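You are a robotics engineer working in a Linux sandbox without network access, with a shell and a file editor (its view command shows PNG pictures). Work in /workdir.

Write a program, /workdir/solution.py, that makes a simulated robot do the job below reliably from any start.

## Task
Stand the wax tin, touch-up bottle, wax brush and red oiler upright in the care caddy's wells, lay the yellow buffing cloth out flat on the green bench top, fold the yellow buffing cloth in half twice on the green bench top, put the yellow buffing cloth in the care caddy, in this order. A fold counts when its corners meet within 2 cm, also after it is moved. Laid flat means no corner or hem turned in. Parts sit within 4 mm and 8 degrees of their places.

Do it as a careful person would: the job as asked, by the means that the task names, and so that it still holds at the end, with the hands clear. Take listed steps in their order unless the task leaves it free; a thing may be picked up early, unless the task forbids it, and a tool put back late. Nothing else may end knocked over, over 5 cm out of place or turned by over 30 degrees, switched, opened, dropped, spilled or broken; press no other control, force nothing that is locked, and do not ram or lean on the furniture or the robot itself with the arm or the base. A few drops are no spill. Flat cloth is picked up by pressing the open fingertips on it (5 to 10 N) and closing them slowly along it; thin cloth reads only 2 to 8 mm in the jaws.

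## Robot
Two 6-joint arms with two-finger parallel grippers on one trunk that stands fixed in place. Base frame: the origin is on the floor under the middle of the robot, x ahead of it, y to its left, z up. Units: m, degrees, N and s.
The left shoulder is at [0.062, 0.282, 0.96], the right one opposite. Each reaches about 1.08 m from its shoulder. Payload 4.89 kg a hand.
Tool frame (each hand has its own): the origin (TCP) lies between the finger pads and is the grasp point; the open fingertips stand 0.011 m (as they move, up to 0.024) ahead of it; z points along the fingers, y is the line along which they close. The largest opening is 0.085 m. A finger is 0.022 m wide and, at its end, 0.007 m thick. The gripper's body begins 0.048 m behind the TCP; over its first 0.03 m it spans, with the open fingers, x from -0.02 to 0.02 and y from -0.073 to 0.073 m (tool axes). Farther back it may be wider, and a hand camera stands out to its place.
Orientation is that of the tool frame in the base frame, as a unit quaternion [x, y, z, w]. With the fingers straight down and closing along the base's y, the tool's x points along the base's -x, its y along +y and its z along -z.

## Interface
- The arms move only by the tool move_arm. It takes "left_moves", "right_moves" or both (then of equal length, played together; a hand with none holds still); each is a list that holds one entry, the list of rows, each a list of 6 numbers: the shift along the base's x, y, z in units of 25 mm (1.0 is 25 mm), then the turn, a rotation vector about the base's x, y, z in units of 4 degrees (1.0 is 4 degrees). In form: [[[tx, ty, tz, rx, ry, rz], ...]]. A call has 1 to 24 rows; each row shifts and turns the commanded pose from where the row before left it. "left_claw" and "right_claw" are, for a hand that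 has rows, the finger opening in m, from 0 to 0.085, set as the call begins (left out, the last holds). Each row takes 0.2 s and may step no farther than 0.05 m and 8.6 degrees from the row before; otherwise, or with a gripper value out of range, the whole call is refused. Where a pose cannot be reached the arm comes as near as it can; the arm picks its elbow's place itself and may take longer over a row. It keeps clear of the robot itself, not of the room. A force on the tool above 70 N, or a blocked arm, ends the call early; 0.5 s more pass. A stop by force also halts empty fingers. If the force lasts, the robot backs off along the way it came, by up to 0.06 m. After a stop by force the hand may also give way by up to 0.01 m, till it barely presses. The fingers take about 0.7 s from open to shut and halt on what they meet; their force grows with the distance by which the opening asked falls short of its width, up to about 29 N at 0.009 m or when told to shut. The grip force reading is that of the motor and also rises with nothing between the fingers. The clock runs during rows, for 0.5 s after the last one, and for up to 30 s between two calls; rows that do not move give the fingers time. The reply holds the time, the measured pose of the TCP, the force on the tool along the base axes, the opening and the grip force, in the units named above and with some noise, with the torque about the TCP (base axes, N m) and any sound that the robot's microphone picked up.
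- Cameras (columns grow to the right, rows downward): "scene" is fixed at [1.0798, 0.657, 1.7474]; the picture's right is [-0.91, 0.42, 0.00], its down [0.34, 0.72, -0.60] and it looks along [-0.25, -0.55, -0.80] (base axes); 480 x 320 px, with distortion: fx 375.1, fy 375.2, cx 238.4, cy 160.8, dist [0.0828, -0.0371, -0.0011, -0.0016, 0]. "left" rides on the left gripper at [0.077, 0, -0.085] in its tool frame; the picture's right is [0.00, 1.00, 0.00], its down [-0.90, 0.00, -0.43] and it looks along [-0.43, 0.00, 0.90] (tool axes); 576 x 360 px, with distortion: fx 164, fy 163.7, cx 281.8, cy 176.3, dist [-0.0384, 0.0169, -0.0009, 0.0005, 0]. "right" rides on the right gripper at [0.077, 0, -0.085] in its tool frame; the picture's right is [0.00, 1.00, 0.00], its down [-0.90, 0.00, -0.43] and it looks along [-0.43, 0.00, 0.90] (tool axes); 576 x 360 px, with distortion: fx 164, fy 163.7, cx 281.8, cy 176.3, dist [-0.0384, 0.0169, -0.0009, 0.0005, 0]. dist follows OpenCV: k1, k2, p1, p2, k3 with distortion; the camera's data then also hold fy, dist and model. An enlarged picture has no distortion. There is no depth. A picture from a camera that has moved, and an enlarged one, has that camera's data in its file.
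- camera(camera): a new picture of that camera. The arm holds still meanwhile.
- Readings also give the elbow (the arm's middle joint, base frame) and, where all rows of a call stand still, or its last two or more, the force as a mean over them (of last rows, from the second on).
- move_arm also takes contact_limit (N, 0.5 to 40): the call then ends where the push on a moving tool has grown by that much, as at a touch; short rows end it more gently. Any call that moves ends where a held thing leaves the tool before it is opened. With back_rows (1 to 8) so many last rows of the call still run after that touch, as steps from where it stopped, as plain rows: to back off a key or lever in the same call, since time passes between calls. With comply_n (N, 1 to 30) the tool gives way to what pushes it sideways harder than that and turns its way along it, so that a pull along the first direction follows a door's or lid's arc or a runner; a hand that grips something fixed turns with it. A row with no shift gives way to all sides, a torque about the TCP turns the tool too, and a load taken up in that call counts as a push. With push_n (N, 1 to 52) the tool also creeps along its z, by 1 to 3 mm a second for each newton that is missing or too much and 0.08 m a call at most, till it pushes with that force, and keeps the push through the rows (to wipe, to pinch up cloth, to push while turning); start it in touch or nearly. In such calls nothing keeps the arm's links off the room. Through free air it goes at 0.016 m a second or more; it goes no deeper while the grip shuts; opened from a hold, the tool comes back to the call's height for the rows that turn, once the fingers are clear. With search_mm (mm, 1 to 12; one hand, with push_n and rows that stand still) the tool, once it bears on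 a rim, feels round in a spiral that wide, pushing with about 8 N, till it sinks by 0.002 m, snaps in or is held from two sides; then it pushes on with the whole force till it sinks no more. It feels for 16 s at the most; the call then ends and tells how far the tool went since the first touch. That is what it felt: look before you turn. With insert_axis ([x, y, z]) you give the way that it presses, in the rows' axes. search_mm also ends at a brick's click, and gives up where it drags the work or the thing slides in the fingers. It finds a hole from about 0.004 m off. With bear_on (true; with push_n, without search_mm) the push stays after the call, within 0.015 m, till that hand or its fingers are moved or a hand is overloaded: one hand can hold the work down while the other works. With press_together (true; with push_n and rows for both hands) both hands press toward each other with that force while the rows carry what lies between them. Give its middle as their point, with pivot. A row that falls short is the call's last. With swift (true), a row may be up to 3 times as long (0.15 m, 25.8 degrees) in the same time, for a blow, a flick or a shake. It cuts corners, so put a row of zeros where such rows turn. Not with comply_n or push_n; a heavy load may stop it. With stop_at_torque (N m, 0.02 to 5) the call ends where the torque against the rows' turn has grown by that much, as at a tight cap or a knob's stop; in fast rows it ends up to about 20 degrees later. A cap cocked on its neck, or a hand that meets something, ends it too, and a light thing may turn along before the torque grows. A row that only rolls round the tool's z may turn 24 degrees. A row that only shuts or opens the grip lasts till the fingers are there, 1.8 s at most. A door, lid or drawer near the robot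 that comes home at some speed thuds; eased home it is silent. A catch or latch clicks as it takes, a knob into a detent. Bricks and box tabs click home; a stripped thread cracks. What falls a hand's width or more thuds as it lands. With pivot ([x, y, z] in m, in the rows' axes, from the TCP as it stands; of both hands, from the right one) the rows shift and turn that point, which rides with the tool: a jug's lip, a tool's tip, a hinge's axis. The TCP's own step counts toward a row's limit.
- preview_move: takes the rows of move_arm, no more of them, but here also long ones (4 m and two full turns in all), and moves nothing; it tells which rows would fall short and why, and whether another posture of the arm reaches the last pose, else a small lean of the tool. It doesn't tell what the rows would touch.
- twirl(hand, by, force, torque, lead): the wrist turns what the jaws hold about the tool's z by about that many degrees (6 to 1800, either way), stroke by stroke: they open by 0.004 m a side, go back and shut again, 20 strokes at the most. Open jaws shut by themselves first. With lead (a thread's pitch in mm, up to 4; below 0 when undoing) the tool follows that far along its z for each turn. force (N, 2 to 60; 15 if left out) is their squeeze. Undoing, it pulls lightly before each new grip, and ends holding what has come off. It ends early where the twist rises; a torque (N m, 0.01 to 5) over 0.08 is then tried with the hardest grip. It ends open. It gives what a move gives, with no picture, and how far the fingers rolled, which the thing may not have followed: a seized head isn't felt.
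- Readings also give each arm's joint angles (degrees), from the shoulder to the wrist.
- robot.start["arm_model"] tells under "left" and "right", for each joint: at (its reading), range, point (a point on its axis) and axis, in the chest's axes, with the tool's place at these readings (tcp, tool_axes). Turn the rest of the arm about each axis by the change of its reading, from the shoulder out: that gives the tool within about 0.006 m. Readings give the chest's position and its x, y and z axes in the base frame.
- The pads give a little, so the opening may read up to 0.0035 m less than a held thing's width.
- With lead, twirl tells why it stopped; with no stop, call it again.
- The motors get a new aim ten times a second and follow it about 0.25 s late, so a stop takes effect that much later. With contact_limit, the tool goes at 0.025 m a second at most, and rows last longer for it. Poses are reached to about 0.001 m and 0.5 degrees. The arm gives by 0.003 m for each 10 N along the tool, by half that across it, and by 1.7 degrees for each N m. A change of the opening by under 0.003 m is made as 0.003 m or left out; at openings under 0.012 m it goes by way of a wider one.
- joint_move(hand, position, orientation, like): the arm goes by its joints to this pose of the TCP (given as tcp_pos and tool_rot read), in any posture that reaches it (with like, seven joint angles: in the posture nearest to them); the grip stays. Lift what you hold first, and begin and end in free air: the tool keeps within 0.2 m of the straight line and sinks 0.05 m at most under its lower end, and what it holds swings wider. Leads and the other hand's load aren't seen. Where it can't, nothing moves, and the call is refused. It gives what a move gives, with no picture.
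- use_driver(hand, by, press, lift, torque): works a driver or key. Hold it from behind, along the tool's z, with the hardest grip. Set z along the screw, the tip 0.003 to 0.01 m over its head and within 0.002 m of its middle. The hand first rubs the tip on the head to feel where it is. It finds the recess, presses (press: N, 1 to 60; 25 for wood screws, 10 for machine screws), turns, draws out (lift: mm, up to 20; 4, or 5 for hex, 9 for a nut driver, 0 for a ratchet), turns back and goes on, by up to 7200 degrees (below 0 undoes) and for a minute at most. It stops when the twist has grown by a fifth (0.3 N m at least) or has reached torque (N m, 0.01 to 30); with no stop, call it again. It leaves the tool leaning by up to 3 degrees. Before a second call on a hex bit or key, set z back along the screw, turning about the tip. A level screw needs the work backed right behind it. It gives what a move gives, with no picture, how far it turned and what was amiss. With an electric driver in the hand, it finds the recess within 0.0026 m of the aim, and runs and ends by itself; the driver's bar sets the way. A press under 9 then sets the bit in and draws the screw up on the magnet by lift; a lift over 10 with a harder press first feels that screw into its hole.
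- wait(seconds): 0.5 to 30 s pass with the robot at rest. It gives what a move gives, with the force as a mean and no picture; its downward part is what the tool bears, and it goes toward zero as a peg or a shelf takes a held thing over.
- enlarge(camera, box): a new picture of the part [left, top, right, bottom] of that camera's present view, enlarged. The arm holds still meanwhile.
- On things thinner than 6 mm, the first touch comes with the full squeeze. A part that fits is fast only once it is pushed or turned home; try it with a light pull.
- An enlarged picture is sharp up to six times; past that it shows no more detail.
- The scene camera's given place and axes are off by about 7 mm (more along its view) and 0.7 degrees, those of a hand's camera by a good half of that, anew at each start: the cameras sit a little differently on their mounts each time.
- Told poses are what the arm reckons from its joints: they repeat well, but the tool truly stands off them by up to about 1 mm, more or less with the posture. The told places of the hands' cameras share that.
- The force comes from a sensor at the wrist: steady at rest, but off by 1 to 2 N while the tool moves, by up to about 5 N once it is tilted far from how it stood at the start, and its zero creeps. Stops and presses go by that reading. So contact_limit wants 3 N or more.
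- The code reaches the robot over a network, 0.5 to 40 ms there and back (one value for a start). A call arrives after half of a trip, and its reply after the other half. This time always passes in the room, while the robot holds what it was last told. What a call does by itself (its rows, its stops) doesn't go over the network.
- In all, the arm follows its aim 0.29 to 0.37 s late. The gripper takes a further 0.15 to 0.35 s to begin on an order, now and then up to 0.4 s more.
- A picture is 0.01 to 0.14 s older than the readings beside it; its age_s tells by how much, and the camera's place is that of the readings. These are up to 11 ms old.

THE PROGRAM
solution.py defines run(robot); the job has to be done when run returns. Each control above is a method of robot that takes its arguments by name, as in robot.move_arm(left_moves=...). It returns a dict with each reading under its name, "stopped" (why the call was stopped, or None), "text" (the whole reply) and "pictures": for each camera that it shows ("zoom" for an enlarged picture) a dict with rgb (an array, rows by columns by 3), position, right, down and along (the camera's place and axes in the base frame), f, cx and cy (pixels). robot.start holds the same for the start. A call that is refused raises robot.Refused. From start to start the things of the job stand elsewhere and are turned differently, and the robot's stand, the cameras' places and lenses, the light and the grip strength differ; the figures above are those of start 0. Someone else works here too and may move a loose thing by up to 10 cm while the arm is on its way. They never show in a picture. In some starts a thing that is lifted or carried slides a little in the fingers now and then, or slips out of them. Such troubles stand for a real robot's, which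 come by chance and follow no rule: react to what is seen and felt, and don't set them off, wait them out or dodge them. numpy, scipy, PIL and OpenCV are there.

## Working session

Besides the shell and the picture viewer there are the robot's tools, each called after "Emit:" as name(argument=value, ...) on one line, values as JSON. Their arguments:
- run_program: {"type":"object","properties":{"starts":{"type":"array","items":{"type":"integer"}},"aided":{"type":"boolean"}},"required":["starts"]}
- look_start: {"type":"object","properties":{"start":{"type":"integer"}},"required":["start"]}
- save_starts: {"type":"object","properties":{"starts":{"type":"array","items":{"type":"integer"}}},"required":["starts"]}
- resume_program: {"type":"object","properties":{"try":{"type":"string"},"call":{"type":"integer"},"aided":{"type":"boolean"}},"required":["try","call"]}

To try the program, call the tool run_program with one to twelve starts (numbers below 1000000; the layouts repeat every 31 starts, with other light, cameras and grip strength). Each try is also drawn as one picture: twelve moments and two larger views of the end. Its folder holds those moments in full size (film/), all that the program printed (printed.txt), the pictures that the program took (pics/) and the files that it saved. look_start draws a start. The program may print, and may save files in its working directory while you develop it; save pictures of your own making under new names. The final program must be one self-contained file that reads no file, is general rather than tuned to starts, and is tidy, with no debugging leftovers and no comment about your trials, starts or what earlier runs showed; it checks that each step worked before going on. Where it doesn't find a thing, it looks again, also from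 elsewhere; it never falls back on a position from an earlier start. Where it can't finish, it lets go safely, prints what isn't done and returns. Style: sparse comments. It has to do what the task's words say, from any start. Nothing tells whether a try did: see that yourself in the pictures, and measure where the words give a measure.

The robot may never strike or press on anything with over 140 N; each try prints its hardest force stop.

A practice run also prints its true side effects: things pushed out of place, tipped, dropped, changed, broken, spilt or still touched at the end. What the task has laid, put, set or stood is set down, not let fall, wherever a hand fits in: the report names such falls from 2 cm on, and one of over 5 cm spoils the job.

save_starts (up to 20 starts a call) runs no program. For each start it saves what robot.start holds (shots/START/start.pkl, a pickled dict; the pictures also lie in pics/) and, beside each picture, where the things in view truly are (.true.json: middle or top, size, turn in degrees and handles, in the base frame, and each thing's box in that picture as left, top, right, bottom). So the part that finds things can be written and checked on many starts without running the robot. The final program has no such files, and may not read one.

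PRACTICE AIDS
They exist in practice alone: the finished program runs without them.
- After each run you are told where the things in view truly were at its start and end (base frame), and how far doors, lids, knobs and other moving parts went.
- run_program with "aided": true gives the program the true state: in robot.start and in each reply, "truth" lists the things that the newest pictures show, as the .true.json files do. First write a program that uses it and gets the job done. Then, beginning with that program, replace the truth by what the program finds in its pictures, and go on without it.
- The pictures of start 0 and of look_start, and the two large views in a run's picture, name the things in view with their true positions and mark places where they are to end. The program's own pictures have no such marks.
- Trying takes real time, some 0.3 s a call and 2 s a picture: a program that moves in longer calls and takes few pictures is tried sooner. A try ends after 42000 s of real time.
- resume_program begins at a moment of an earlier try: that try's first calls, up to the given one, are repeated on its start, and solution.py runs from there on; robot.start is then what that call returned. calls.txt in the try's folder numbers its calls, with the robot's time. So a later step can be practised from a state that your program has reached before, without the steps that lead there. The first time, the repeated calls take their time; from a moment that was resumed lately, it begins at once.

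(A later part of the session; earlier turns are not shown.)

```bash
cd /workdir; cat src/a_base.py src/c_view.py src/d_rig.py src/g_clothsee.py
```

```text
"""Fill the care caddy: stand four items in its wells, then spread, fold and stow the cloth."""
from collections import namedtuple
from contextlib import suppress
from itertools import product

import cv2
import numpy as np
from scipy.ndimage import gaussian_filter1d, minimum_filter1d
from scipy.optimize import minimize
from scipy.spatial.transform import Rotation

BENCH_Z = 0.74
RIM_Z, FLOOR_Z = BENCH_Z + 0.026, BENCH_Z + 0.006
UP = np.array([0., 0., 1.])
SIDE = {'left': 1, 'right': -1}
OTHER = {'left': 'right', 'right': 'left'}


class Trouble(Exception):
    """A step did not go as planned."""


class Hemmed(Trouble):
    """There is no room to take an item."""


# ---------------------------------------------------------------- geometry

def vec(*a):
    return np.array(a, float)


def norm(v):
    return np.linalg.norm(v, axis=-1)


def unit(v):
    return v / (norm(v)[..., None] + 1e-12)


def heading(deg):
    a = np.radians(deg)
    return np.stack([np.cos(a), np.sin(a), 0 * a], -1)


def azimuth(v):
    return float(np.degrees(np.arctan2(v[1], v[0])))


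def angle(a, b):
    return np.degrees(np.arccos(np.clip((unit(a) * unit(b)).sum(-1), -1, 1)))


def wrap(a, period=360.):
    return (a + period / 2) % period - period / 2


def turn(axis, deg):
    return Rotation.from_rotvec(unit(axis) * np.radians(deg)).as_matrix()


def above(p, height):
    return vec(p[0], p[1], BENCH_Z + height)


def grid(*axes):
    return np.stack(np.meshgrid(*axes, indexing='ij'), -1)


def span(reach, step):
    n = int(round(reach / step))
    return np.arange(-n, n + 1) * step


def cube(centre, *half):
    return centre + grid(*[(-h, h) for h in half]).reshape(-1, len(half))


def tool(yaw=0., lean=0., toward=None):
    """Fingers down with the camera behind heading yaw, then leant to point toward a heading."""
    toward = yaw if toward is None else toward
    return turn(heading(toward - 90), lean) @ turn(UP, yaw) @ np.diag([-1., 1., -1.])


# ---------------------------------------------------------------- pictures

COLOURS = {
    'green': ((0, 0, -.1), (.09, .09, .9)),
    'wood': ((.35, -.03, .4), (.07, .07, .9)),
    'yellow': ((.42, -.68, 0), (.13, .25, .9)),
    'red': ((1.15, 0, -.4), (.4, .12, .9)),
    'white': ((.23, .13, .5), (.09, .07, .7)),
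    'navy': ((.03, .36, -.5), (.12, .13, .7)),
    'lid': ((.53, -.06, -.2), (.07, .06, .7)),
    'brown': ((.53, -.18, -.65), (.16, .08, .7)),
    'gold': ((.38, -.78, -.4), (.22, .3, .7)),
    'tan': ((.35, -.12, .3), (.06, .06, .9)),
}


class View:
    """A picture with its camera model."""

    def __init__(self, data, green=0.):
        self.rgb, self.green, self.hidden = data['rgb'], green, False
        self.pos = np.array(data['position'], float)
        self.axes = np.array([data['right'], data['down'], data['along']], float)
        self.focal = vec(data['f'], data.get('fy', data['f']))
        self.centre = vec(data['cx'], data['cy'])
        self.dist = np.array(data.get('dist', np.zeros(5)), float)
        self.size = np.array(self.rgb.shape[1::-1])

    def corrected(self, mount):
        """Apply a mounting error, given as shift and turn in the camera's own axes."""
        self.pos = self.pos + mount[:3] @ self.axes
        self.axes = Rotation.from_rotvec(mount[3:]).as_matrix().T @ self.axes
        return self

    def px(self, points):
        c = (points - self.pos) @ self.axes.T
        depth = np.maximum(c[..., 2], 1e-3)
        x, y = np.clip(c[..., 0] / depth, -3, 3), np.clip(c[..., 1] / depth, -3, 3)
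        k1, k2, p1, p2, _ = self.dist
        rr = np.minimum(x * x + y * y, 2 * ((self.size / self.focal / 2) ** 2).sum())
        gain = 1 + rr * (k1 + rr * k2)
        uv = np.stack([x * gain + 2 * p1 * x * y + p2 * (rr + 2 * x * x),
                       y * gain + 2 * p2 * x * y + p1 * (rr + 2 * y * y)], -1)
        return np.where(c[..., 2:] > 1e-3, uv * self.focal + self.centre, -1e4)

    def ray(self, uv):
        K = np.array([[self.focal[0], 0, self.centre[0]], [0, self.focal[1], self.centre[1]], [0, 0, 1]])
        xy = cv2.undistortPoints(np.asarray(uv, float).reshape(-1, 1, 2), K, self.dist)[:, 0]
        return unit(np.c_[xy, np.ones(len(xy))] @ self.axes)

    def on(self, uv, z):
        d = self.ray(uv)
        return self.pos + d * (z - self.pos[2]) / np.minimum(d[:, 2:], -0.05)

    def logs(self, blur=1.):
        return np.log(cv2.GaussianBlur(self.rgb.astype(np.float32), (0, 0), blur) + 4)

    def tints(self, blur=1.):
        """Log red/green, log blue/green and log brightness, less those of the bench top."""
        return (self.logs(blur) @ vec((1, 0, 1 / 3), (-1, -1, 1 / 3), (0, 1, 1 / 3)) - self.green).astype(np.float32)

    def match(self, colour):
        mean, spread = COLOURS[colour]
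        return np.exp(-.5 * (((self.tints() - mean) / spread) ** 2).sum(-1)).astype(np.float32)

    def shows(self, points):
        uv = self.px(points)
        return np.all((uv > 1) & (uv < self.size - 2), -1)


def sample(image, uv, outside=0.):
    """Bilinear lookup of an image at an array of pixel positions."""
    flat = uv.reshape(-1, 2).astype(np.float32)
    padded = np.resize(flat, (-(-len(flat) // 1024), 1024, 2))
    values = cv2.remap(image, padded, None, cv2.INTER_LINEAR, borderValue=(outside,) * 4)
    return values.reshape(-1, *image.shape[2:])[:len(flat)].reshape(uv.shape[:-1] + image.shape[2:])


def segment(a, b, n):
    return np.asarray(a) + np.linspace(0.1, 0.9, n)[:, None] * (np.asarray(b) - a)


def image_normals(view, points, tangents):
    t = unit(view.px(points + 1e-4 * tangents) - view.px(points))
    return np.stack([t[:, 1], -t[:, 0]], -1)


def pad_edges(opening):
    """Points and tangents on the outline of both finger pads, in tool axes, dark side to the left."""
    y, z = opening / 2, tip(opening)
    x = .0095
    corners = np.array([(x, y + .0065, z - .004), (x, y + .0065, z), (x, y, z), (-x, y, z), (-x, y, z - .035)])
    points, tangents = [], []
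    for s in (1, -1):
        for a, b, n in zip(corners * (1, s, 1), corners[1:] * (1, s, 1), (2, 12, 16, 12)):
            points.append(segment(a, b, n))
            tangents.append(np.tile(unit(b - a) * s, (n, 1)))
    return np.vstack(points), np.vstack(tangents)


def mount_error(view, pose, opening):
    """Find how a hand camera really sits from where it shows the open finger pads."""
    p, R = pose
    points, tangents = pad_edges(opening)
    points = p + points @ R.T
    normals = image_normals(view, points, tangents @ R.T)
    pixel = view.focal[0] / 164

    def contrast(shifts, roll, grey, width):
        moved = view.pos + (points - view.pos - shifts[..., None, :] @ view.axes) @ turn(view.axes[2], roll)
        uv = view.px(moved)
        step = sample(grey, uv - normals * width) - sample(grey, uv + normals * width)
        return np.clip(step, -.2, .8).mean(-1)

    shifts = grid(*[span(.009, .00075)] * 3).reshape(-1, 3)
    start = shifts[np.argmax(contrast(shifts, 0, view.logs(.7 * pixel).mean(2), 1.5 * pixel))]
    grey = cv2.GaussianBlur(view.rgb.astype(np.float32).mean(2), (0, 0), .8)
    grey /= 2 * np.median(grey)
    best = minimize(lambda x: .002 * x[3] ** 2 - contrast(x[:3] / 1000, x[3], grey, 1.), np.r_[start * 1000, 0],
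                    method='Powell', options=dict(xtol=.02, ftol=1e-4))
    return np.r_[best.x[:3] / 1000, 0, 0, np.radians(best.x[3])], -best.fun


# ---------------------------------------------------------------- the room and the robot

BENCH_SIZE = (.65, 1.04)
CADDY_HALF = vec(.112, .15)
WELL_ROW, TRAY_ROW, TRAY_HALF = .11, -.038, .106
Item = namedtuple('Item', 'radius height well bore grips')
ITEMS = {
    'wax tin': Item(.028, .041, -.0747, .029, (.025,)),
    'touch-up bottle': Item(.018, .086, -.0075, .019, (.030, .042)),
    'wax brush': Item(.013, .083, .0451, .0142, (.027, .044)),
    'red oiler': Item(.011, .084, .0911, .012, (.027, .036)),
}


def in_caddy(caddy, u, w, z):
    return vec(caddy[0], caddy[1], z) + u * heading(caddy[2]) + w * heading(caddy[2] + 90)


class World:
    """What is known of the bench, the caddy (x, y, yaw) and the things that stand about."""

    def __init__(self):
        self.front, self.back, self.right, self.left = .5, 1.2, -.6, .6
        self.caddy = None
        self.feet, self.axes, self.posts, self.seated = {}, {}, {}, set()
        self.surveys = 0

    def raster(self, step, heights):
        return grid(np.arange(self.front, self.back, step), np.arange(self.right, self.left + .04, step), heights)

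    def place(self, name, foot, axis=UP):
        radius, height = ITEMS[name][:2]
        self.feet[name], self.axes[name] = foot, axis
        self.posts[name] = [(x, y, radius, z + radius * norm(axis[:2]))
                            for x, y, z in foot + np.linspace(0, height, 5)[:, None] * axis]

    def place_caddy(self, caddy):
        self.caddy = caddy
        for name in self.seated:
            self.place(name, well(self, name))

    def caddy_local(self, points):
        return (points - in_caddy(self.caddy, 0, 0, 0)) @ heading(self.caddy[2] + vec(0, 90)).T

    def caddy_distance(self, points):
        return (np.abs(self.caddy_local(points)) - CADDY_HALF).max(-1)

    def tray_distance(self, points):
        return np.abs(self.caddy_local(points) - (0, TRAY_ROW)).max(-1) - TRAY_HALF

    def standing(self, skip=()):
        """Rows of x, y, radius and top for all that stands about."""
        return np.array([(9, 9, 0, 0)] + [post for name, posts in self.posts.items() if name not in skip for post in posts])

    def clearance(self, balls, skip=()):
        """Least distance of the balls from the room; fingertips may touch the bench."""
        P, r = balls[:, :3], balls[:, 3]
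        finger = r < .01

        def solid(sideways, top):
            over = P[:, 2] - top
            return np.where((sideways > 0) & (over > 0), np.hypot(sideways, over), np.maximum(sideways, over))

        beside = self.front - P[:, 0]
        distances = [P[:, 1] - self.right + .02, self.back - P[:, 0], solid(beside, BENCH_Z - .02 * finger),
                     solid(np.maximum(beside, self.left + .07 - P[:, 1]), BENCH_Z + .07)]
        if self.caddy is not None and 'caddy' not in skip:
            distances.append(solid(np.maximum(self.caddy_distance(P), -self.tray_distance(P)), RIM_Z - .008 * finger))
        posts = self.standing(skip)
        distances.append(solid(norm(P[:, :2] - posts[:, None, :2]) - posts[:, 2:3], posts[:, 3:]).min(0))
        return (np.array(distances) - r).min()


def well(world, name):
    return in_caddy(world.caddy, ITEMS[name].well, WELL_ROW, FLOOR_Z)


def distance_to_posts(world, points, name):
    posts = world.standing([name])
    return (norm(points[..., None, :2] - posts[:, :2]) - posts[:, 2]).min(-1)


class Rig:
    """The robot, with every path checked before it is run and every arrival after."""

    def __init__(self, robot):
        self.robot, self.now = robot, robot.start
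        self.world = World()
        self.mount = {name: np.zeros(6) for name in ('scene', 'left', 'right')}
        self.green = dict.fromkeys(self.mount, 0.)
        self.lens = robot.start['pictures']

    def call(self, control, **arguments):
        try:
            reply = getattr(self.robot, control)(**arguments)
        except self.robot.Refused as refusal:
            raise Trouble(f'{control} was refused: {refusal}')
        if 'left_tcp_pos' in reply:
            self.now = reply
        trace(self, control, reply)  #DEV
        return reply

    def pose(self, hand):
        return np.array(self.now[hand + '_tcp_pos']), Rotation.from_quat(self.now[hand + '_tool_rot']).as_matrix()

    def width(self, hand):
        return self.now[hand + '_grip_width']

    def tips(self, hand):
        p, R = self.pose(hand)
        return p + tip(self.width(hand)) * R[:, 2]

    def yaw(self, hand):
        return attitude(hand, self.pose(hand))[0]

    def room(self, hand, pose):
        """How far an open hand at a pose, and its arm, would be from the other arm."""
        other = OTHER[hand]
        return gap(arm_balls(hand, pose, .07), arm_balls(other, self.pose(other), self.width(other)))

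    def track(self, paths, speed, starts=None):
        """Cut the legs of the hands' paths into rows that the robot accepts."""
        track = {hand: [starts[hand] if starts else self.pose(hand)] for hand in paths}
        for leg in range(max(map(len, paths.values()))):
            goals = {hand: path[min(leg, len(path) - 1)] for hand, path in paths.items()}
            steps = 1
            while True:
                poses = {hand: [track[hand][-1]] + blend(hand, track[hand][-1], goals[hand], steps) for hand in paths}
                rows = np.vstack([self.rows(p) for p in poses.values()])
                excess = max(norm(rows[:, :3]).max() * .125 / speed, norm(rows[:, 3:]).max() / 2.1)
                if excess <= 1 and (steps > 1 or excess < .9):
                    break
                steps = max(steps + 1, int(steps * excess))
            for hand in paths:
                track[hand] += poses[hand][1:]
        return track

    @staticmethod
    def rows(poses):
        return np.array([np.r_[(q - p) / .025, Rotation.from_matrix(Q @ R.T).as_rotvec(degrees=True) / 4]
                         for (p, R), (q, Q) in zip(poses, poses[1:])])

    def fault(self, track, claw=None, skip=()):
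        """Why a track must not be run, or None. It may start closer to things than it may come."""
        opening = {hand: max(self.width(hand), (claw or {}).get(hand, 0)) for hand in SIDE}
        balls = {hand: arm_balls(hand, self.pose(hand), opening[hand]) for hand in SIDE}
        least_gap = min(.012, gap(*balls.values()) - .003)
        least = {hand: min(.001, self.world.clearance(balls[hand], skip) - .002) for hand in track}
        for poses in list(zip(*track.values()))[1:]:
            for hand, pose in zip(track, poses):
                if not reachable(hand, pose, 4, 4):
                    return f'the {hand} hand would leave its reach at {pose[0].round(2)}'
                balls[hand] = arm_balls(hand, pose, opening[hand])
                if self.world.clearance(balls[hand], skip) < least[hand]:
                    return f'the {hand} arm would touch something at {pose[0].round(2)}'
            if gap(*balls.values()) < least_gap:
                return f'the arms would meet at {poses[0][0].round(2)}'

    def move(self, paths, speed=.24, claw=None, rest=0, skip=(), touch=None, **options):
        """Run paths (lists of poses). With touch, stop at that force and tell whether it came."""
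        track = self.track(paths, speed)
        fault = self.fault(track, claw, skip)
        if fault:
            raise Trouble(fault)
        rows = {hand: self.rows(poses).tolist() + [[0.] * 6] * rest for hand, poses in track.items()}
        options.update({hand + '_claw': min(float(opening), .085) for hand, opening in (claw or {}).items()})
        if touch:
            options['contact_limit'] = touch
        for first in range(0, len(next(iter(rows.values()))), 24):
            moves = {hand + '_moves': [rows[hand][first:first + 24]] for hand in rows}
            stopped = self.call('move_arm', **moves, **options)['stopped']
            if stopped and touch and 'left the tool' not in stopped and 'passed its limit' not in stopped:
                return True
            if stopped:
                raise Trouble(stopped)
            for hand, poses in track.items():
                p, R = poses[min(first + 24, len(poses) - 1)]
                if norm(self.pose(hand)[0] - p) > .012 or np.trace(self.pose(hand)[1] @ R.T) < 2.99:
                    raise Trouble(f'the {hand} hand did not arrive')
        return False

    def reach(self, hand, pose, opening):
        """Bring an empty hand to a pose, by a detour if the other arm is in the way."""
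        away = unit((pose[0] - self.pose(OTHER[hand])[0]) * (1, 1, 0))
        home = unit((shoulder(hand) - pose[0]) * (1, 1, 0))
        paths = [[pose]] + [[shifted(pose, far * way + .03 * UP), pose]
                            for far in (.1, .2, .3) for way in (unit(away + home), away, home)]
        claw = {hand: opening}
        path = next((path for path in paths if not self.fault(self.track({hand: path}, .24), claw)), paths[0])
        self.move({hand: path}, claw=claw)

    def still(self, claw, rows=2, **options):
        """Set the fingers while the hands stay where they are."""
        for hand, opening in claw.items():
            options.update({hand + '_moves': [[[0.] * 6] * rows], hand + '_claw': min(float(opening), .085)})
        return self.call('move_arm', **options)

    def rise(self, hands, height, **options):
        """Draw the fingertips straight up to a height over the bench."""
        paths = {}
        for hand in hands:
            goal = above(self.tips(hand), height)
            if goal[2] > self.tips(hand)[2] + .004:
                pose = shifted(self.pose(hand), goal - self.tips(hand))
                paths[hand] = [pose if reachable(hand, pose, 9, 2) else pointing(hand, goal, self.yaw(hand))]
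        if paths:
            self.move(paths, **options)

    def picture(self, camera, points=None):
        """A picture of the whole view, or enlarged to the given points."""
        if points is None:
            return View(self.call('camera', camera=camera)['pictures'][camera], self.green[camera]).corrected(self.mount[camera])
        whole = View(self.lens[camera])
        if camera != 'scene':
            p, R = self.pose(camera)
            whole.pos, whole.axes = p + R @ (.077, 0, -.085), vec((0, 1, 0), (-.903, 0, -.43), (-.43, 0, .903)) @ R.T
        uv = whole.corrected(self.mount[camera]).px(points)
        low = np.clip(np.floor(uv.min(0)), 0, whole.size - 24)
        high = np.clip(np.ceil(uv.max(0)), low + 24, whole.size)
        reply = self.call('enlarge', camera=camera, box=[int(n) for n in (*low, *high)])
        return View(reply['pictures']['zoom'], self.green[camera]).corrected(self.mount[camera])

    def calibrate(self, hand):
        p, R = self.pose(hand)
        self.mount[hand] = np.zeros(6)
        view = self.picture(hand, p + cube(vec(0, 0, -.006), .026, .062, .02) @ R.T)
        self.mount[hand], contrast = mount_error(view, (p, R), min(self.width(hand), .085))
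        note('mount', hand, (self.mount[hand] * 1000).round(1), round(contrast, 2))  #DEV
        return contrast > .1

    def give_way(self, hand):
        """Draw a hand aside if it is close to the other arm."""
        if self.room(hand, self.pose(hand)) < .02:
            poses = [shifted(self.pose(hand), .05 * heading(course) + .02 * UP) for course in range(0, 360, 30)]
            free = [pose for pose in poses if not self.fault(self.track({hand: [pose]}, .1))]
            if free:
                self.move({hand: [max(free, key=lambda pose: self.room(hand, pose))]}, .1)

    def park(self, *hands):
        self.give_way(hands[0])
        self.rise(hands, .14)
        for hand in hands:
            pose = pointing(hand, vec(.47, .56, 1.02) if hand == 'left' else vec(.52, -.36, 1.02), 0)
            if norm(self.pose(hand)[0] - pose[0]) > .01 or self.width(hand) < .08:
                self.reach(hand, pose, .085)


# ---------------------------------------------------------------- seeing the cloth

CLOTH = 0.336
# runs: how far the outline goes straight on the left (1) and on the right (-1) of the way inward
Corner = namedtuple('Corner', 'point inward angle flaw runs', defaults=(90, 0, {1: 0, -1: 0}))


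def yellow_contour(view):
    red, blue, _ = view.tints().transpose(2, 0, 1)
    mask = cv2.morphologyEx(((red > .22) & (blue < -.27)).astype(np.uint8), cv2.MORPH_CLOSE, np.ones((3, 3), np.uint8))
    contours = cv2.findContours(mask, cv2.RETR_EXTERNAL, cv2.CHAIN_APPROX_NONE)[0]
    contour = max(contours, key=cv2.contourArea, default=None)
    if contour is None or cv2.contourArea(contour) < 150:
        raise Trouble('the cloth is not in view')
    return contour[:, 0].astype(float)


def outline(view, height=.002):
    """The cloth's outline on the bench, anticlockwise, a point every millimetre."""
    P = view.on(yellow_contour(view), BENCH_Z + height)
    P = gaussian_filter1d(P, 1., axis=0, mode='wrap')
    if cv2.contourArea(P[:, :2].astype(np.float32), True) < 0:
        P = P[::-1]
    P = np.vstack([P, P[:1]])
    along = np.r_[0, np.cumsum(norm(np.diff(P, axis=0)))]
    return np.stack([np.interp(np.arange(0, along[-1], .001), along, P[:, i]) for i in range(3)], -1)


def area(P):
    return cv2.contourArea(P[:, :2].astype(np.float32))


def fit_line(points):
    """Middle, direction (first point to last) and scatter."""
    middle = points.mean(0)
    _, spread, axes = np.linalg.svd(points - middle, full_matrices=False)
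    return middle, axes[0] * np.sign(axes[0] @ (points[-1] - points[0])), spread[1] / np.sqrt(len(points))


def meet(p, d, q, e):
    return p + d * cross(q - p, e)[2] / (cross(d, e)[2] + 1e-9)


def corners_of(view, P):
    """Pointed places of an outline, those most like a flat corner of the cloth first."""
    ahead, behind = np.roll(P, -16, 0) - P, np.roll(P, 16, 0) - P
    bend = np.where(np.cross(ahead, behind)[:, 2] > 0, angle(ahead, behind), 180)
    tints = view.tints()
    found = []
    for i in np.flatnonzero((bend == minimum_filter1d(bend, 25, mode='wrap')) & (bend < 145)):
        (p, d, rough_a), (q, e, rough_b) = [fit_line(P[(i + s * np.arange(5, 30)) % len(P)]) for s in (1, -1)]
        opening, inward = angle(d, e), unit(unit(p - P[i]) + unit(q - P[i]))
        near = P[(i + np.arange(-8, 9)) % len(P)]
        point = near[np.argmin(near @ inward)]
        around = point + .01 * heading(azimuth(-inward) + span(90, 30))
        if (sample(tints, view.px(around))[:, 1] > -.2).mean() < .8:
            continue
        inside = point + np.vstack([r * heading(azimuth(inward) + span(30, 10)) for r in (.012, .02, .028, .036)])
        blunt = min(norm(near - meet(p, d, q, e)).min(), .02)
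        flaw = (max(blunt - .0015, 0) / .002 + max(rough_a + rough_b - .0005, 0) / .001 + max(opening - 97, 0) / 12
                + max(78 - opening, 0) / 20 + sample(tints, view.px(inside))[:, 2].std() / .12)
        runs = {side: next((k for k in range(15, 100) if abs(cross(way, P[(i - side * k) % len(P)] - middle)[2]) > .007), 100) / 1000
                for side, middle, way in ((-1, p, d), (1, q, e))}
        found.append(Corner(point, inward, opening, flaw, runs))
    return sorted(found, key=lambda c: c.flaw)


def quadrangle(P):
    """The four corners, anticlockwise, of the straight sides that fit an outline best."""
    a = np.argmax(norm(P - P.mean(0)))
    P = np.roll(P, -a, 0)
    c = np.argmax(norm(P - P[0]))
    offset = np.cross(P[c] - P[0], P - P[0])[:, 2]
    ends = [0, np.argmin(offset), c, np.argmax(offset), len(P)]
    if min(np.diff(ends)) < 40:
        return None
    lines = [fit_line(P[i + (j - i) // 8:j - (j - i) // 8])[:2] for i, j in zip(ends, ends[1:])]
    return np.array([meet(*lines[i - 1], *lines[i]) for i in range(4)])


def sides(Q):
    return norm(np.roll(Q, -1, 0) - Q)


def bluntness(P, Q):
    """How far the outline stays from each corner of its quadrangle."""
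    return norm(P - Q[:, None]).min(1)


def misfit(P, short, long):
    """How far an outline is from a rectangle; up to 1 it is one. Folds make rounder corners than hems."""
    Q = quadrangle(P)
    if Q is None:
        return 99.
    errors = min((np.roll(sides(Q), k) - (short, long, short, long) for k in (0, 1)), key=norm)
    skew = abs(norm(Q[0] - Q[2]) - norm(Q[1] - Q[3]))
    note('   shape', (sides(Q) * 1000).round(), 'blunt %.0f skew %.0f area %.3f' % (bluntness(P, Q).max() * 1000, skew * 1000, area(P) / CLOTH ** 2))  #DEV
    return max(bluntness(P, Q).max() / (.008 if short == CLOTH else .014), abs(errors).max() / .009, skew / .03,
               abs(area(P) - area(Q)) / .002)
```

```bash
cd /workdir; cat src/b_arm.py; cat dev/devlib.py; cat dev/build.sh dev/final.sh; cat dev/att.py dev/x14.py dev/x19.py dev/x20.py
```

```text
# ---------------------------------------------------------------- arm model

JOINT_RANGE = vec([-164, 164], [-89, 106], [0, 158], [-60, 267], [16, 164], [-170, 170])


def shoulder(hand):
    return vec(0.06, SIDE[hand] * 0.42, 0.96)


def tip(opening):
    """How far the fingertips stand ahead of the TCP."""
    return np.sqrt(0.057 ** 2 - (opening / 2 - 0.006) ** 2) - 0.033


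def cross(a, b):
    return vec(a[1] * b[2] - a[2] * b[1], a[2] * b[0] - a[0] * b[2], a[0] * b[1] - a[1] * b[0])


def joints(hand, pose):
    """Joint angles of the elbow-up posture, the left arm mirrored; None if out of reach."""
    p, R = pose
    mirror = vec(1, -SIDE[hand], 1)
    z, x = R[:, 2] * mirror, R[:, 0] * mirror
    wrist = (p - shoulder(hand)) * mirror - 0.2421 * z
    radius = np.hypot(wrist[0], wrist[1])
    if radius < 0.15:
        return None
    q1 = azimuth(wrist) - np.degrees(np.arcsin(0.134 / radius))
    out, across = heading(q1), heading(q1 + 90)
    link = unit(cross(z, across))
    u, h = (wrist - 0.1 * link) @ out, (wrist - 0.1 * link)[2]
    c = (u * u + h * h - 0.425 ** 2 - 0.392 ** 2) / (2 * 0.425 * 0.392)
    if abs(c) > 1:
        return None
    q3 = np.arccos(c)
    q2 = np.arctan2(u, h) - np.arctan2(0.392 * np.sin(q3), 0.425 + 0.392 * c)
    q4 = q2 + q3 + np.arctan2(link[2], link @ out)
    q5 = np.arccos(np.clip(z @ across, -1, 1))
    q6 = np.arctan2(cross(x, link) @ z, -link @ x)
    return np.r_[q1, np.degrees([q2, q3, q4, q5, q6])]


def reachable(hand, pose, bend=16., slack=0.):
    q = joints(hand, pose)
    return q is not None and q[2] > bend and bool(
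        np.all((q > JOINT_RANGE[:, 0] - slack) & (q < JOINT_RANGE[:, 1] + slack)))


def radial(hand, p):
    """The heading of the arm's plane when the hand is over p."""
    d = (p - shoulder(hand))[:2]
    return azimuth(d) + SIDE[hand] * np.degrees(np.arcsin(0.134 / max(norm(d), 0.2)))


def attitude(hand, pose):
    """Yaw, unwrapped to the wrist's range, and the lean as a level vector."""
    p, R = pose
    lean, toward = angle(R[:, 2], -UP), azimuth(R[:, 2])
    yaw = azimuth(turn(heading(toward - 90), -lean) @ R[:, 1]) - 90
    middle = radial(hand, p - 0.2421 * R[:, 2])
    return middle + wrap(yaw - middle), lean * heading(toward)


def blend(hand, a, b, steps):
    """Poses from a to b: the fingertips go straight and the wrist never winds past its end."""
    (yaw0, lean0), (yaw1, lean1) = attitude(hand, a), attitude(hand, b)
    start, end = a[0] + .02 * a[1][:, 2], b[0] + .02 * b[1][:, 2]
    upright = norm(a[1][2] - b[1][2]) < .03
    poses = []
    for t in np.arange(1, steps + 1) / steps:
        if upright:
            lean = turn(UP, t * (yaw1 - yaw0)) @ ((1 - t) * lean0 + t * turn(UP, yaw0 - yaw1) @ lean1)
        else:
            lean = (1 - t) * lean0 + t * lean1
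        R = tool(yaw0 + t * (yaw1 - yaw0), norm(lean), azimuth(lean))
        poses.append((start + t * (end - start) - .02 * R[:, 2], R))
    return poses


def shifted(pose, by):
    return pose[0] + by, pose[1]


def pointing(hand, point, yaw, least=0):
    """The least leant pose that brings the shut fingertips to a point."""
    for lean in range(least, 80, 2):
        R = tool(yaw, lean, radial(hand, point))
        pose = point - tip(0) * R[:, 2], R
        if reachable(hand, pose, 24):
            return pose
    raise Trouble(f'the {hand} hand cannot reach {point.round(2)}')


def hand_balls(opening):
    """Balls (x, y, z, radius) that cover the gripper, its camera and the wrist, in tool axes."""
    y, z = opening / 2, tip(opening)
    balls = [(0, 0, -.075, .03), (0, 0, -.12, .04), (0, 0, -.18, .04), (0, 0, -.25, .05),
             (.082, 0, -.096, .021), (-.042, 0, -.097, .026)]
    for s in (-1, 1):
        balls += [(0, s * (.035 + y * .6), -.045, .016), (0, s * .058, -.07, .018)]
        for x in (-1, 1):
            balls += [(x * .0075, s * (y + .0035), z - .0035, .0035), (x * .008, s * (y + .022), z - .053, .011)]
            balls += [(x * .004, s * (y + .007), z - back, .008) for back in (.013, .025, .037)]
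    return np.array(balls)


def arm_balls(hand, pose, opening):
    balls = hand_balls(opening)
    balls[:, :3] = pose[0] + balls[:, :3] @ pose[1].T
    q = joints(hand, pose)
    if q is None:
        return balls
    out, across = heading(-SIDE[hand] * q[0]), heading(-SIDE[hand] * (q[0] + 90))
    upper, fore = np.radians([q[1], q[1] + q[2]])
    elbow = shoulder(hand) + .425 * (np.sin(upper) * out + np.cos(upper) * UP)
    wrist = elbow + .392 * (np.sin(fore) * out + np.cos(fore) * UP)
    links = [(*(elbow + k * (wrist - elbow)), .045) for k in (.2, .4, .6, .8)]
    links += [(*(wrist + k * across), .048) for k in (-.02, .06, .14)]
    return np.vstack([balls, links, (*elbow, .07)])


def gap(a, b):
    return (norm(a[:, None, :3] - b[:, :3]) - a[:, 3:] - b[:, 3]).min()


import time
_T0=time.time(); CAP=1700
def note(*a):
    with open('log.txt','a') as f: f.write(' '.join(map(str,a))+'\n')
Rig.n=0; Rig.truth=None
def trace(rig,control,r):
    rig.n+=1; _RIG[0]=rig
    if rig.now['time_s']>CAP: raise RuntimeError('cap')
    if r.get('truth'): rig.truth=r['truth']
    extra=[l for l in r['text'].split('\n') if not l.startswith(('time_s','left_','right_','chest','left joints','right joints','taken','stops so far')) and 'times; it has' not in l and 'as much as was asked' not in l]
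    if extra: note('   !',rig.n,control,' | '.join(extra)[:260])
def true(rig,name,key='centre'):
    return next((t for t in rig.truth or [] if name in t['name'] and key in t),None)
_K=[0]
def keep(view,marks=(),line=None,tag=''):
    im=view.rgb[...,::-1].copy()
    if line is not None: cv2.polylines(im,[view.px(line).round().astype(np.int32)],True,(255,0,255),1)
    for c in marks:
        a,b=view.px(np.array([c.point,c.point+.02*c.inward])).round().astype(int); cv2.line(im,tuple(a),tuple(b),(255,0,0),1,cv2.LINE_AA); cv2.putText(im,'%.1f'%c.flaw,tuple(a+(4,-4)),0,.5,(255,255,255),1,cv2.LINE_AA)
    _K[0]+=1; cv2.imwrite('v%02d_%s.jpg'%(_K[0],tag),im)
def show_cloth(rig,view=None,P=None):
    if view is not None: keep(view,corners_of(view,P)[:5],None,'survey')
    elif rig.truth: rig.picture('scene')
    t=true(rig,'cloth')
    if t: note('   cloth',[[round(1000*x) for x in (c[0],c[1],c[2]-.74)] for c in t['own_corners']],t['lies_open'],'top',round(1000*(t['top_z']-.74)),'t=%.0f/%.0f'%(rig.now['time_s'],time.time()-_T0))
def show_corner(rig,hand,view,c):
    keep(view,[c],None,hand); t=true(rig,'cloth'); s=''
    if t:
        C=np.array(t['own_corners']); k=np.argmin(norm(C-c.point)); s='true %d off %s'%(k,((C[k]-c.point)*1000).round())
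    note('   corner',hand,c.point[:2].round(3),'az %.0f angle %.0f flaw %.1f'%(azimuth(c.inward),c.angle,c.flaw),s)
def true_world(rig):
    rig.picture('scene'); W=rig.world; b=true(rig,'bench','top')['top']; c=true(rig,'caddy')
    W.front,W.back,W.right,W.left=b[0]-.325,b[0]+.325,b[1]-.52,b[1]+.52; W.caddy=vec(*c['centre'][:2],c['yaw'])
    for n,r,h,u in (('tin',.028,.041,-.0747),('bottle',.018,.086,-.0075),('brush',.013,.083,.0451),('oiler',.011,.084,.0911)):
        W.posts[n]=[(*in_caddy(W.caddy,u,WELL_ROW,0)[:2],r,FLOOR_Z+h)]
import pickle
_V=[]
def save(kind,rig,view,**k):
    _V.append(0); pickle.dump(dict(kind=kind,view=dict(view.__dict__),truth=rig.truth,poses={h:(*rig.pose(h),rig.width(h)) for h in SIDE},**k),open('d%02d.pkl'%len(_V),'wb'))
_RIG=[None]
def off_truth(rig,name,foot,axis=UP):
    t=true(_RIG[0],name) if _RIG[0] else None
    return '' if not t else 'true %s tilt %d/%.0f'%(((vec(*t['centre'])-foot-axis*ITEMS[name].height/2)*1000).round().astype(int).tolist(),t['tilt'],angle(axis,UP))
#!/bin/bash
# build.sh MAIN : dev build of solution.py
cd /workdir
cat src/[a-y]_*.py dev/devlib.py $@ dev/guard2.py > solution.py && python3 -c "import solution"
#!/bin/bash
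# final build: strips the #DEV lines
cd /workdir
cat src/[a-z]_*.py | grep -v '#DEV$' > solution.py && python3 -c "import solution" && wc solution.py

def attach(robot):
    rig=Rig(robot); rig.lens={}
    for h in ('scene','left','right'): rig.lens[h]=robot.camera(camera=h)['pictures'][h]
    rig.now=robot.wait(seconds=.5); true_world(rig)
    free=[h for h in SIDE if rig.width(h)>.03]
    if free: rig.rise(free,.12); rig.still({h:.085 for h in free},4)
    for h in free: rig.calibrate(h)
    for h in SIDE:
        v=View(rig.lens[h]); T=v.tints().reshape(-1,3); g=T[(T[:,0]<-.1)&(T[:,1]<-.02)&(T[:,1]>-.4)&(T[:,2]>3.6)]
        rig.green[h]=np.median(g,0)
    note('ITEMS DONE',work_middle(rig.world),rig.green['left'].round(2),rig.green['right'].round(2)); return rig
def own(rig):
    rig.picture('scene'); return np.array(true(rig,'cloth')['own_corners'])

def run(robot):
    rig=attach(robot); rig.world.posts['cloth']=[]
    for step,short,long in CLOTH_STEPS[FROM:TO]:
        cloth_step(rig,step,short,long)
    P=survey(rig)[1]; note('STEP end',rig.n); misfit(P,HALF,HALF)
FROM,TO=0,3

OUT=[]; YAW=[0]; COLS=[6]
def add(im,tag):
    s=300/max(im.shape[:2]); im=cv2.resize(im,None,fx=s,fy=s,interpolation=cv2.INTER_AREA); c=np.zeros((300,300,3),np.uint8); c[:im.shape[0],:im.shape[1]]=im[:300,:300]
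    cv2.putText(c,tag,(4,14),0,.5,(255,255,255),1); OUT.append(c); n=COLS[0]; A=OUT+[0*c]*(-len(OUT)%n); cv2.imwrite('top.png',np.vstack([np.hstack(A[i:i+n]) for i in range(0,len(A),n)]))
def snap(rig,tag):
    c=rig.tips('right'); M=in_caddy(rig.world.caddy,0,TRAY_ROW,.75); pts=np.vstack([c,cube(M,.07,.07,0),cube((c+M)/2,.07,.07,0)])
    for cam in('scene','left'): add(cv2.convertScaleAbs(rig.picture(cam,pts).rgb[...,::-1],alpha=1.4,beta=-30),tag)
def rect(rig,tag):
    M=in_caddy(rig.world.caddy,0,TRAY_ROW,.752); v=rig.picture('scene',cube(M,.13,.13,0)); t=true(rig,'cloth')
    a=YAW[0]+45; g=grid(span(.112,.00075),span(.112,.00075)); P=M+g[...,:1]*heading(a)+g[...,1:]*heading(a+90)
    uv=v.px(P).astype(np.float32); add(cv2.convertScaleAbs(cv2.remap(v.rgb,uv[...,0],uv[...,1],cv2.INTER_CUBIC)[...,::-1],alpha=1.7,beta=-80),tag+' top%d'%round(1000*t['top_z']-740))
def run(robot):
    rig=attach(robot); yaw=YAW[0]=azimuth(-rig.pose('right')[1][:,2]); M=in_caddy(rig.world.caddy,0,TRAY_ROW,FLOOR_Z)
    half=HALF/np.sqrt(2); H=2*half-.035; end=M+(H-half-.002)*heading(yaw)+.014*UP
    for d in np.arange(.24,.5,.03):
        with suppress(Trouble):
            w=M+d*unit((shoulder('left')-M)*(1,1,0))+.12*UP; rig.reach('left',(w,tool(azimuth(M-w),70)),.085); break
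    def P(back,height,lean=42,tw=0,side=0,roll=0):
        R=tool(yaw+tw-90,lean,yaw+tw+180); R=R@turn(UP,roll); return end-back*heading(yaw)+side*heading(yaw+90)+height*UP-tip(0)*R[:,2],R
    def go(*stops,v=.1,rest=0): rig.move({'right':[P(*s) for s in stops]},v,rest=rest,skip=['caddy'])
    play(rig,go,H)
OFF=.09
def play(rig,go,H):
    k=OFF/np.sqrt(2); n=heading(YAW[0]-45); M=in_caddy(rig.world.caddy,0,TRAY_ROW,FLOOR_Z)
    def g(*S,**o): go(*[(b-k,h,l,0,-k) for b,h,l in S],**o)
    g((H-.02,H+.02,42),rest=3); g((H-.06,H-.04,42),(H-.064,.1,42)); snap(rig,'.1'); g((H-.065,.08,42),(.06,.06,35)); snap(rig,'.06'); g((0,.005,35)); snap(rig,'end')
    rig.still({'right':.03},4); g((-.02,.035,35),(-.02,.1,35)); rect(rig,'free'); print(((own(rig)-(0,0,.74))*1000).round().tolist())
    p=M+(OFF-.045)*n; pose=shifted(line_pose(rig,'right',p,n,.07),.006*UP)
    slide(rig,{'right':[pose,shifted(pose,-(OFF+.005)*n)]},.07); rig.park('right'); rect(rig,'slid'); print(((own(rig)-(0,0,.74))*1000).round().tolist())
    add(rig.picture('left',cube(M,.09,.09,0)).rgb[::-1,::-1,::-1].copy(),''); add(rig.picture('scene',cube(M,.1,.1,0)).rgb[...,::-1].copy(),'')
```

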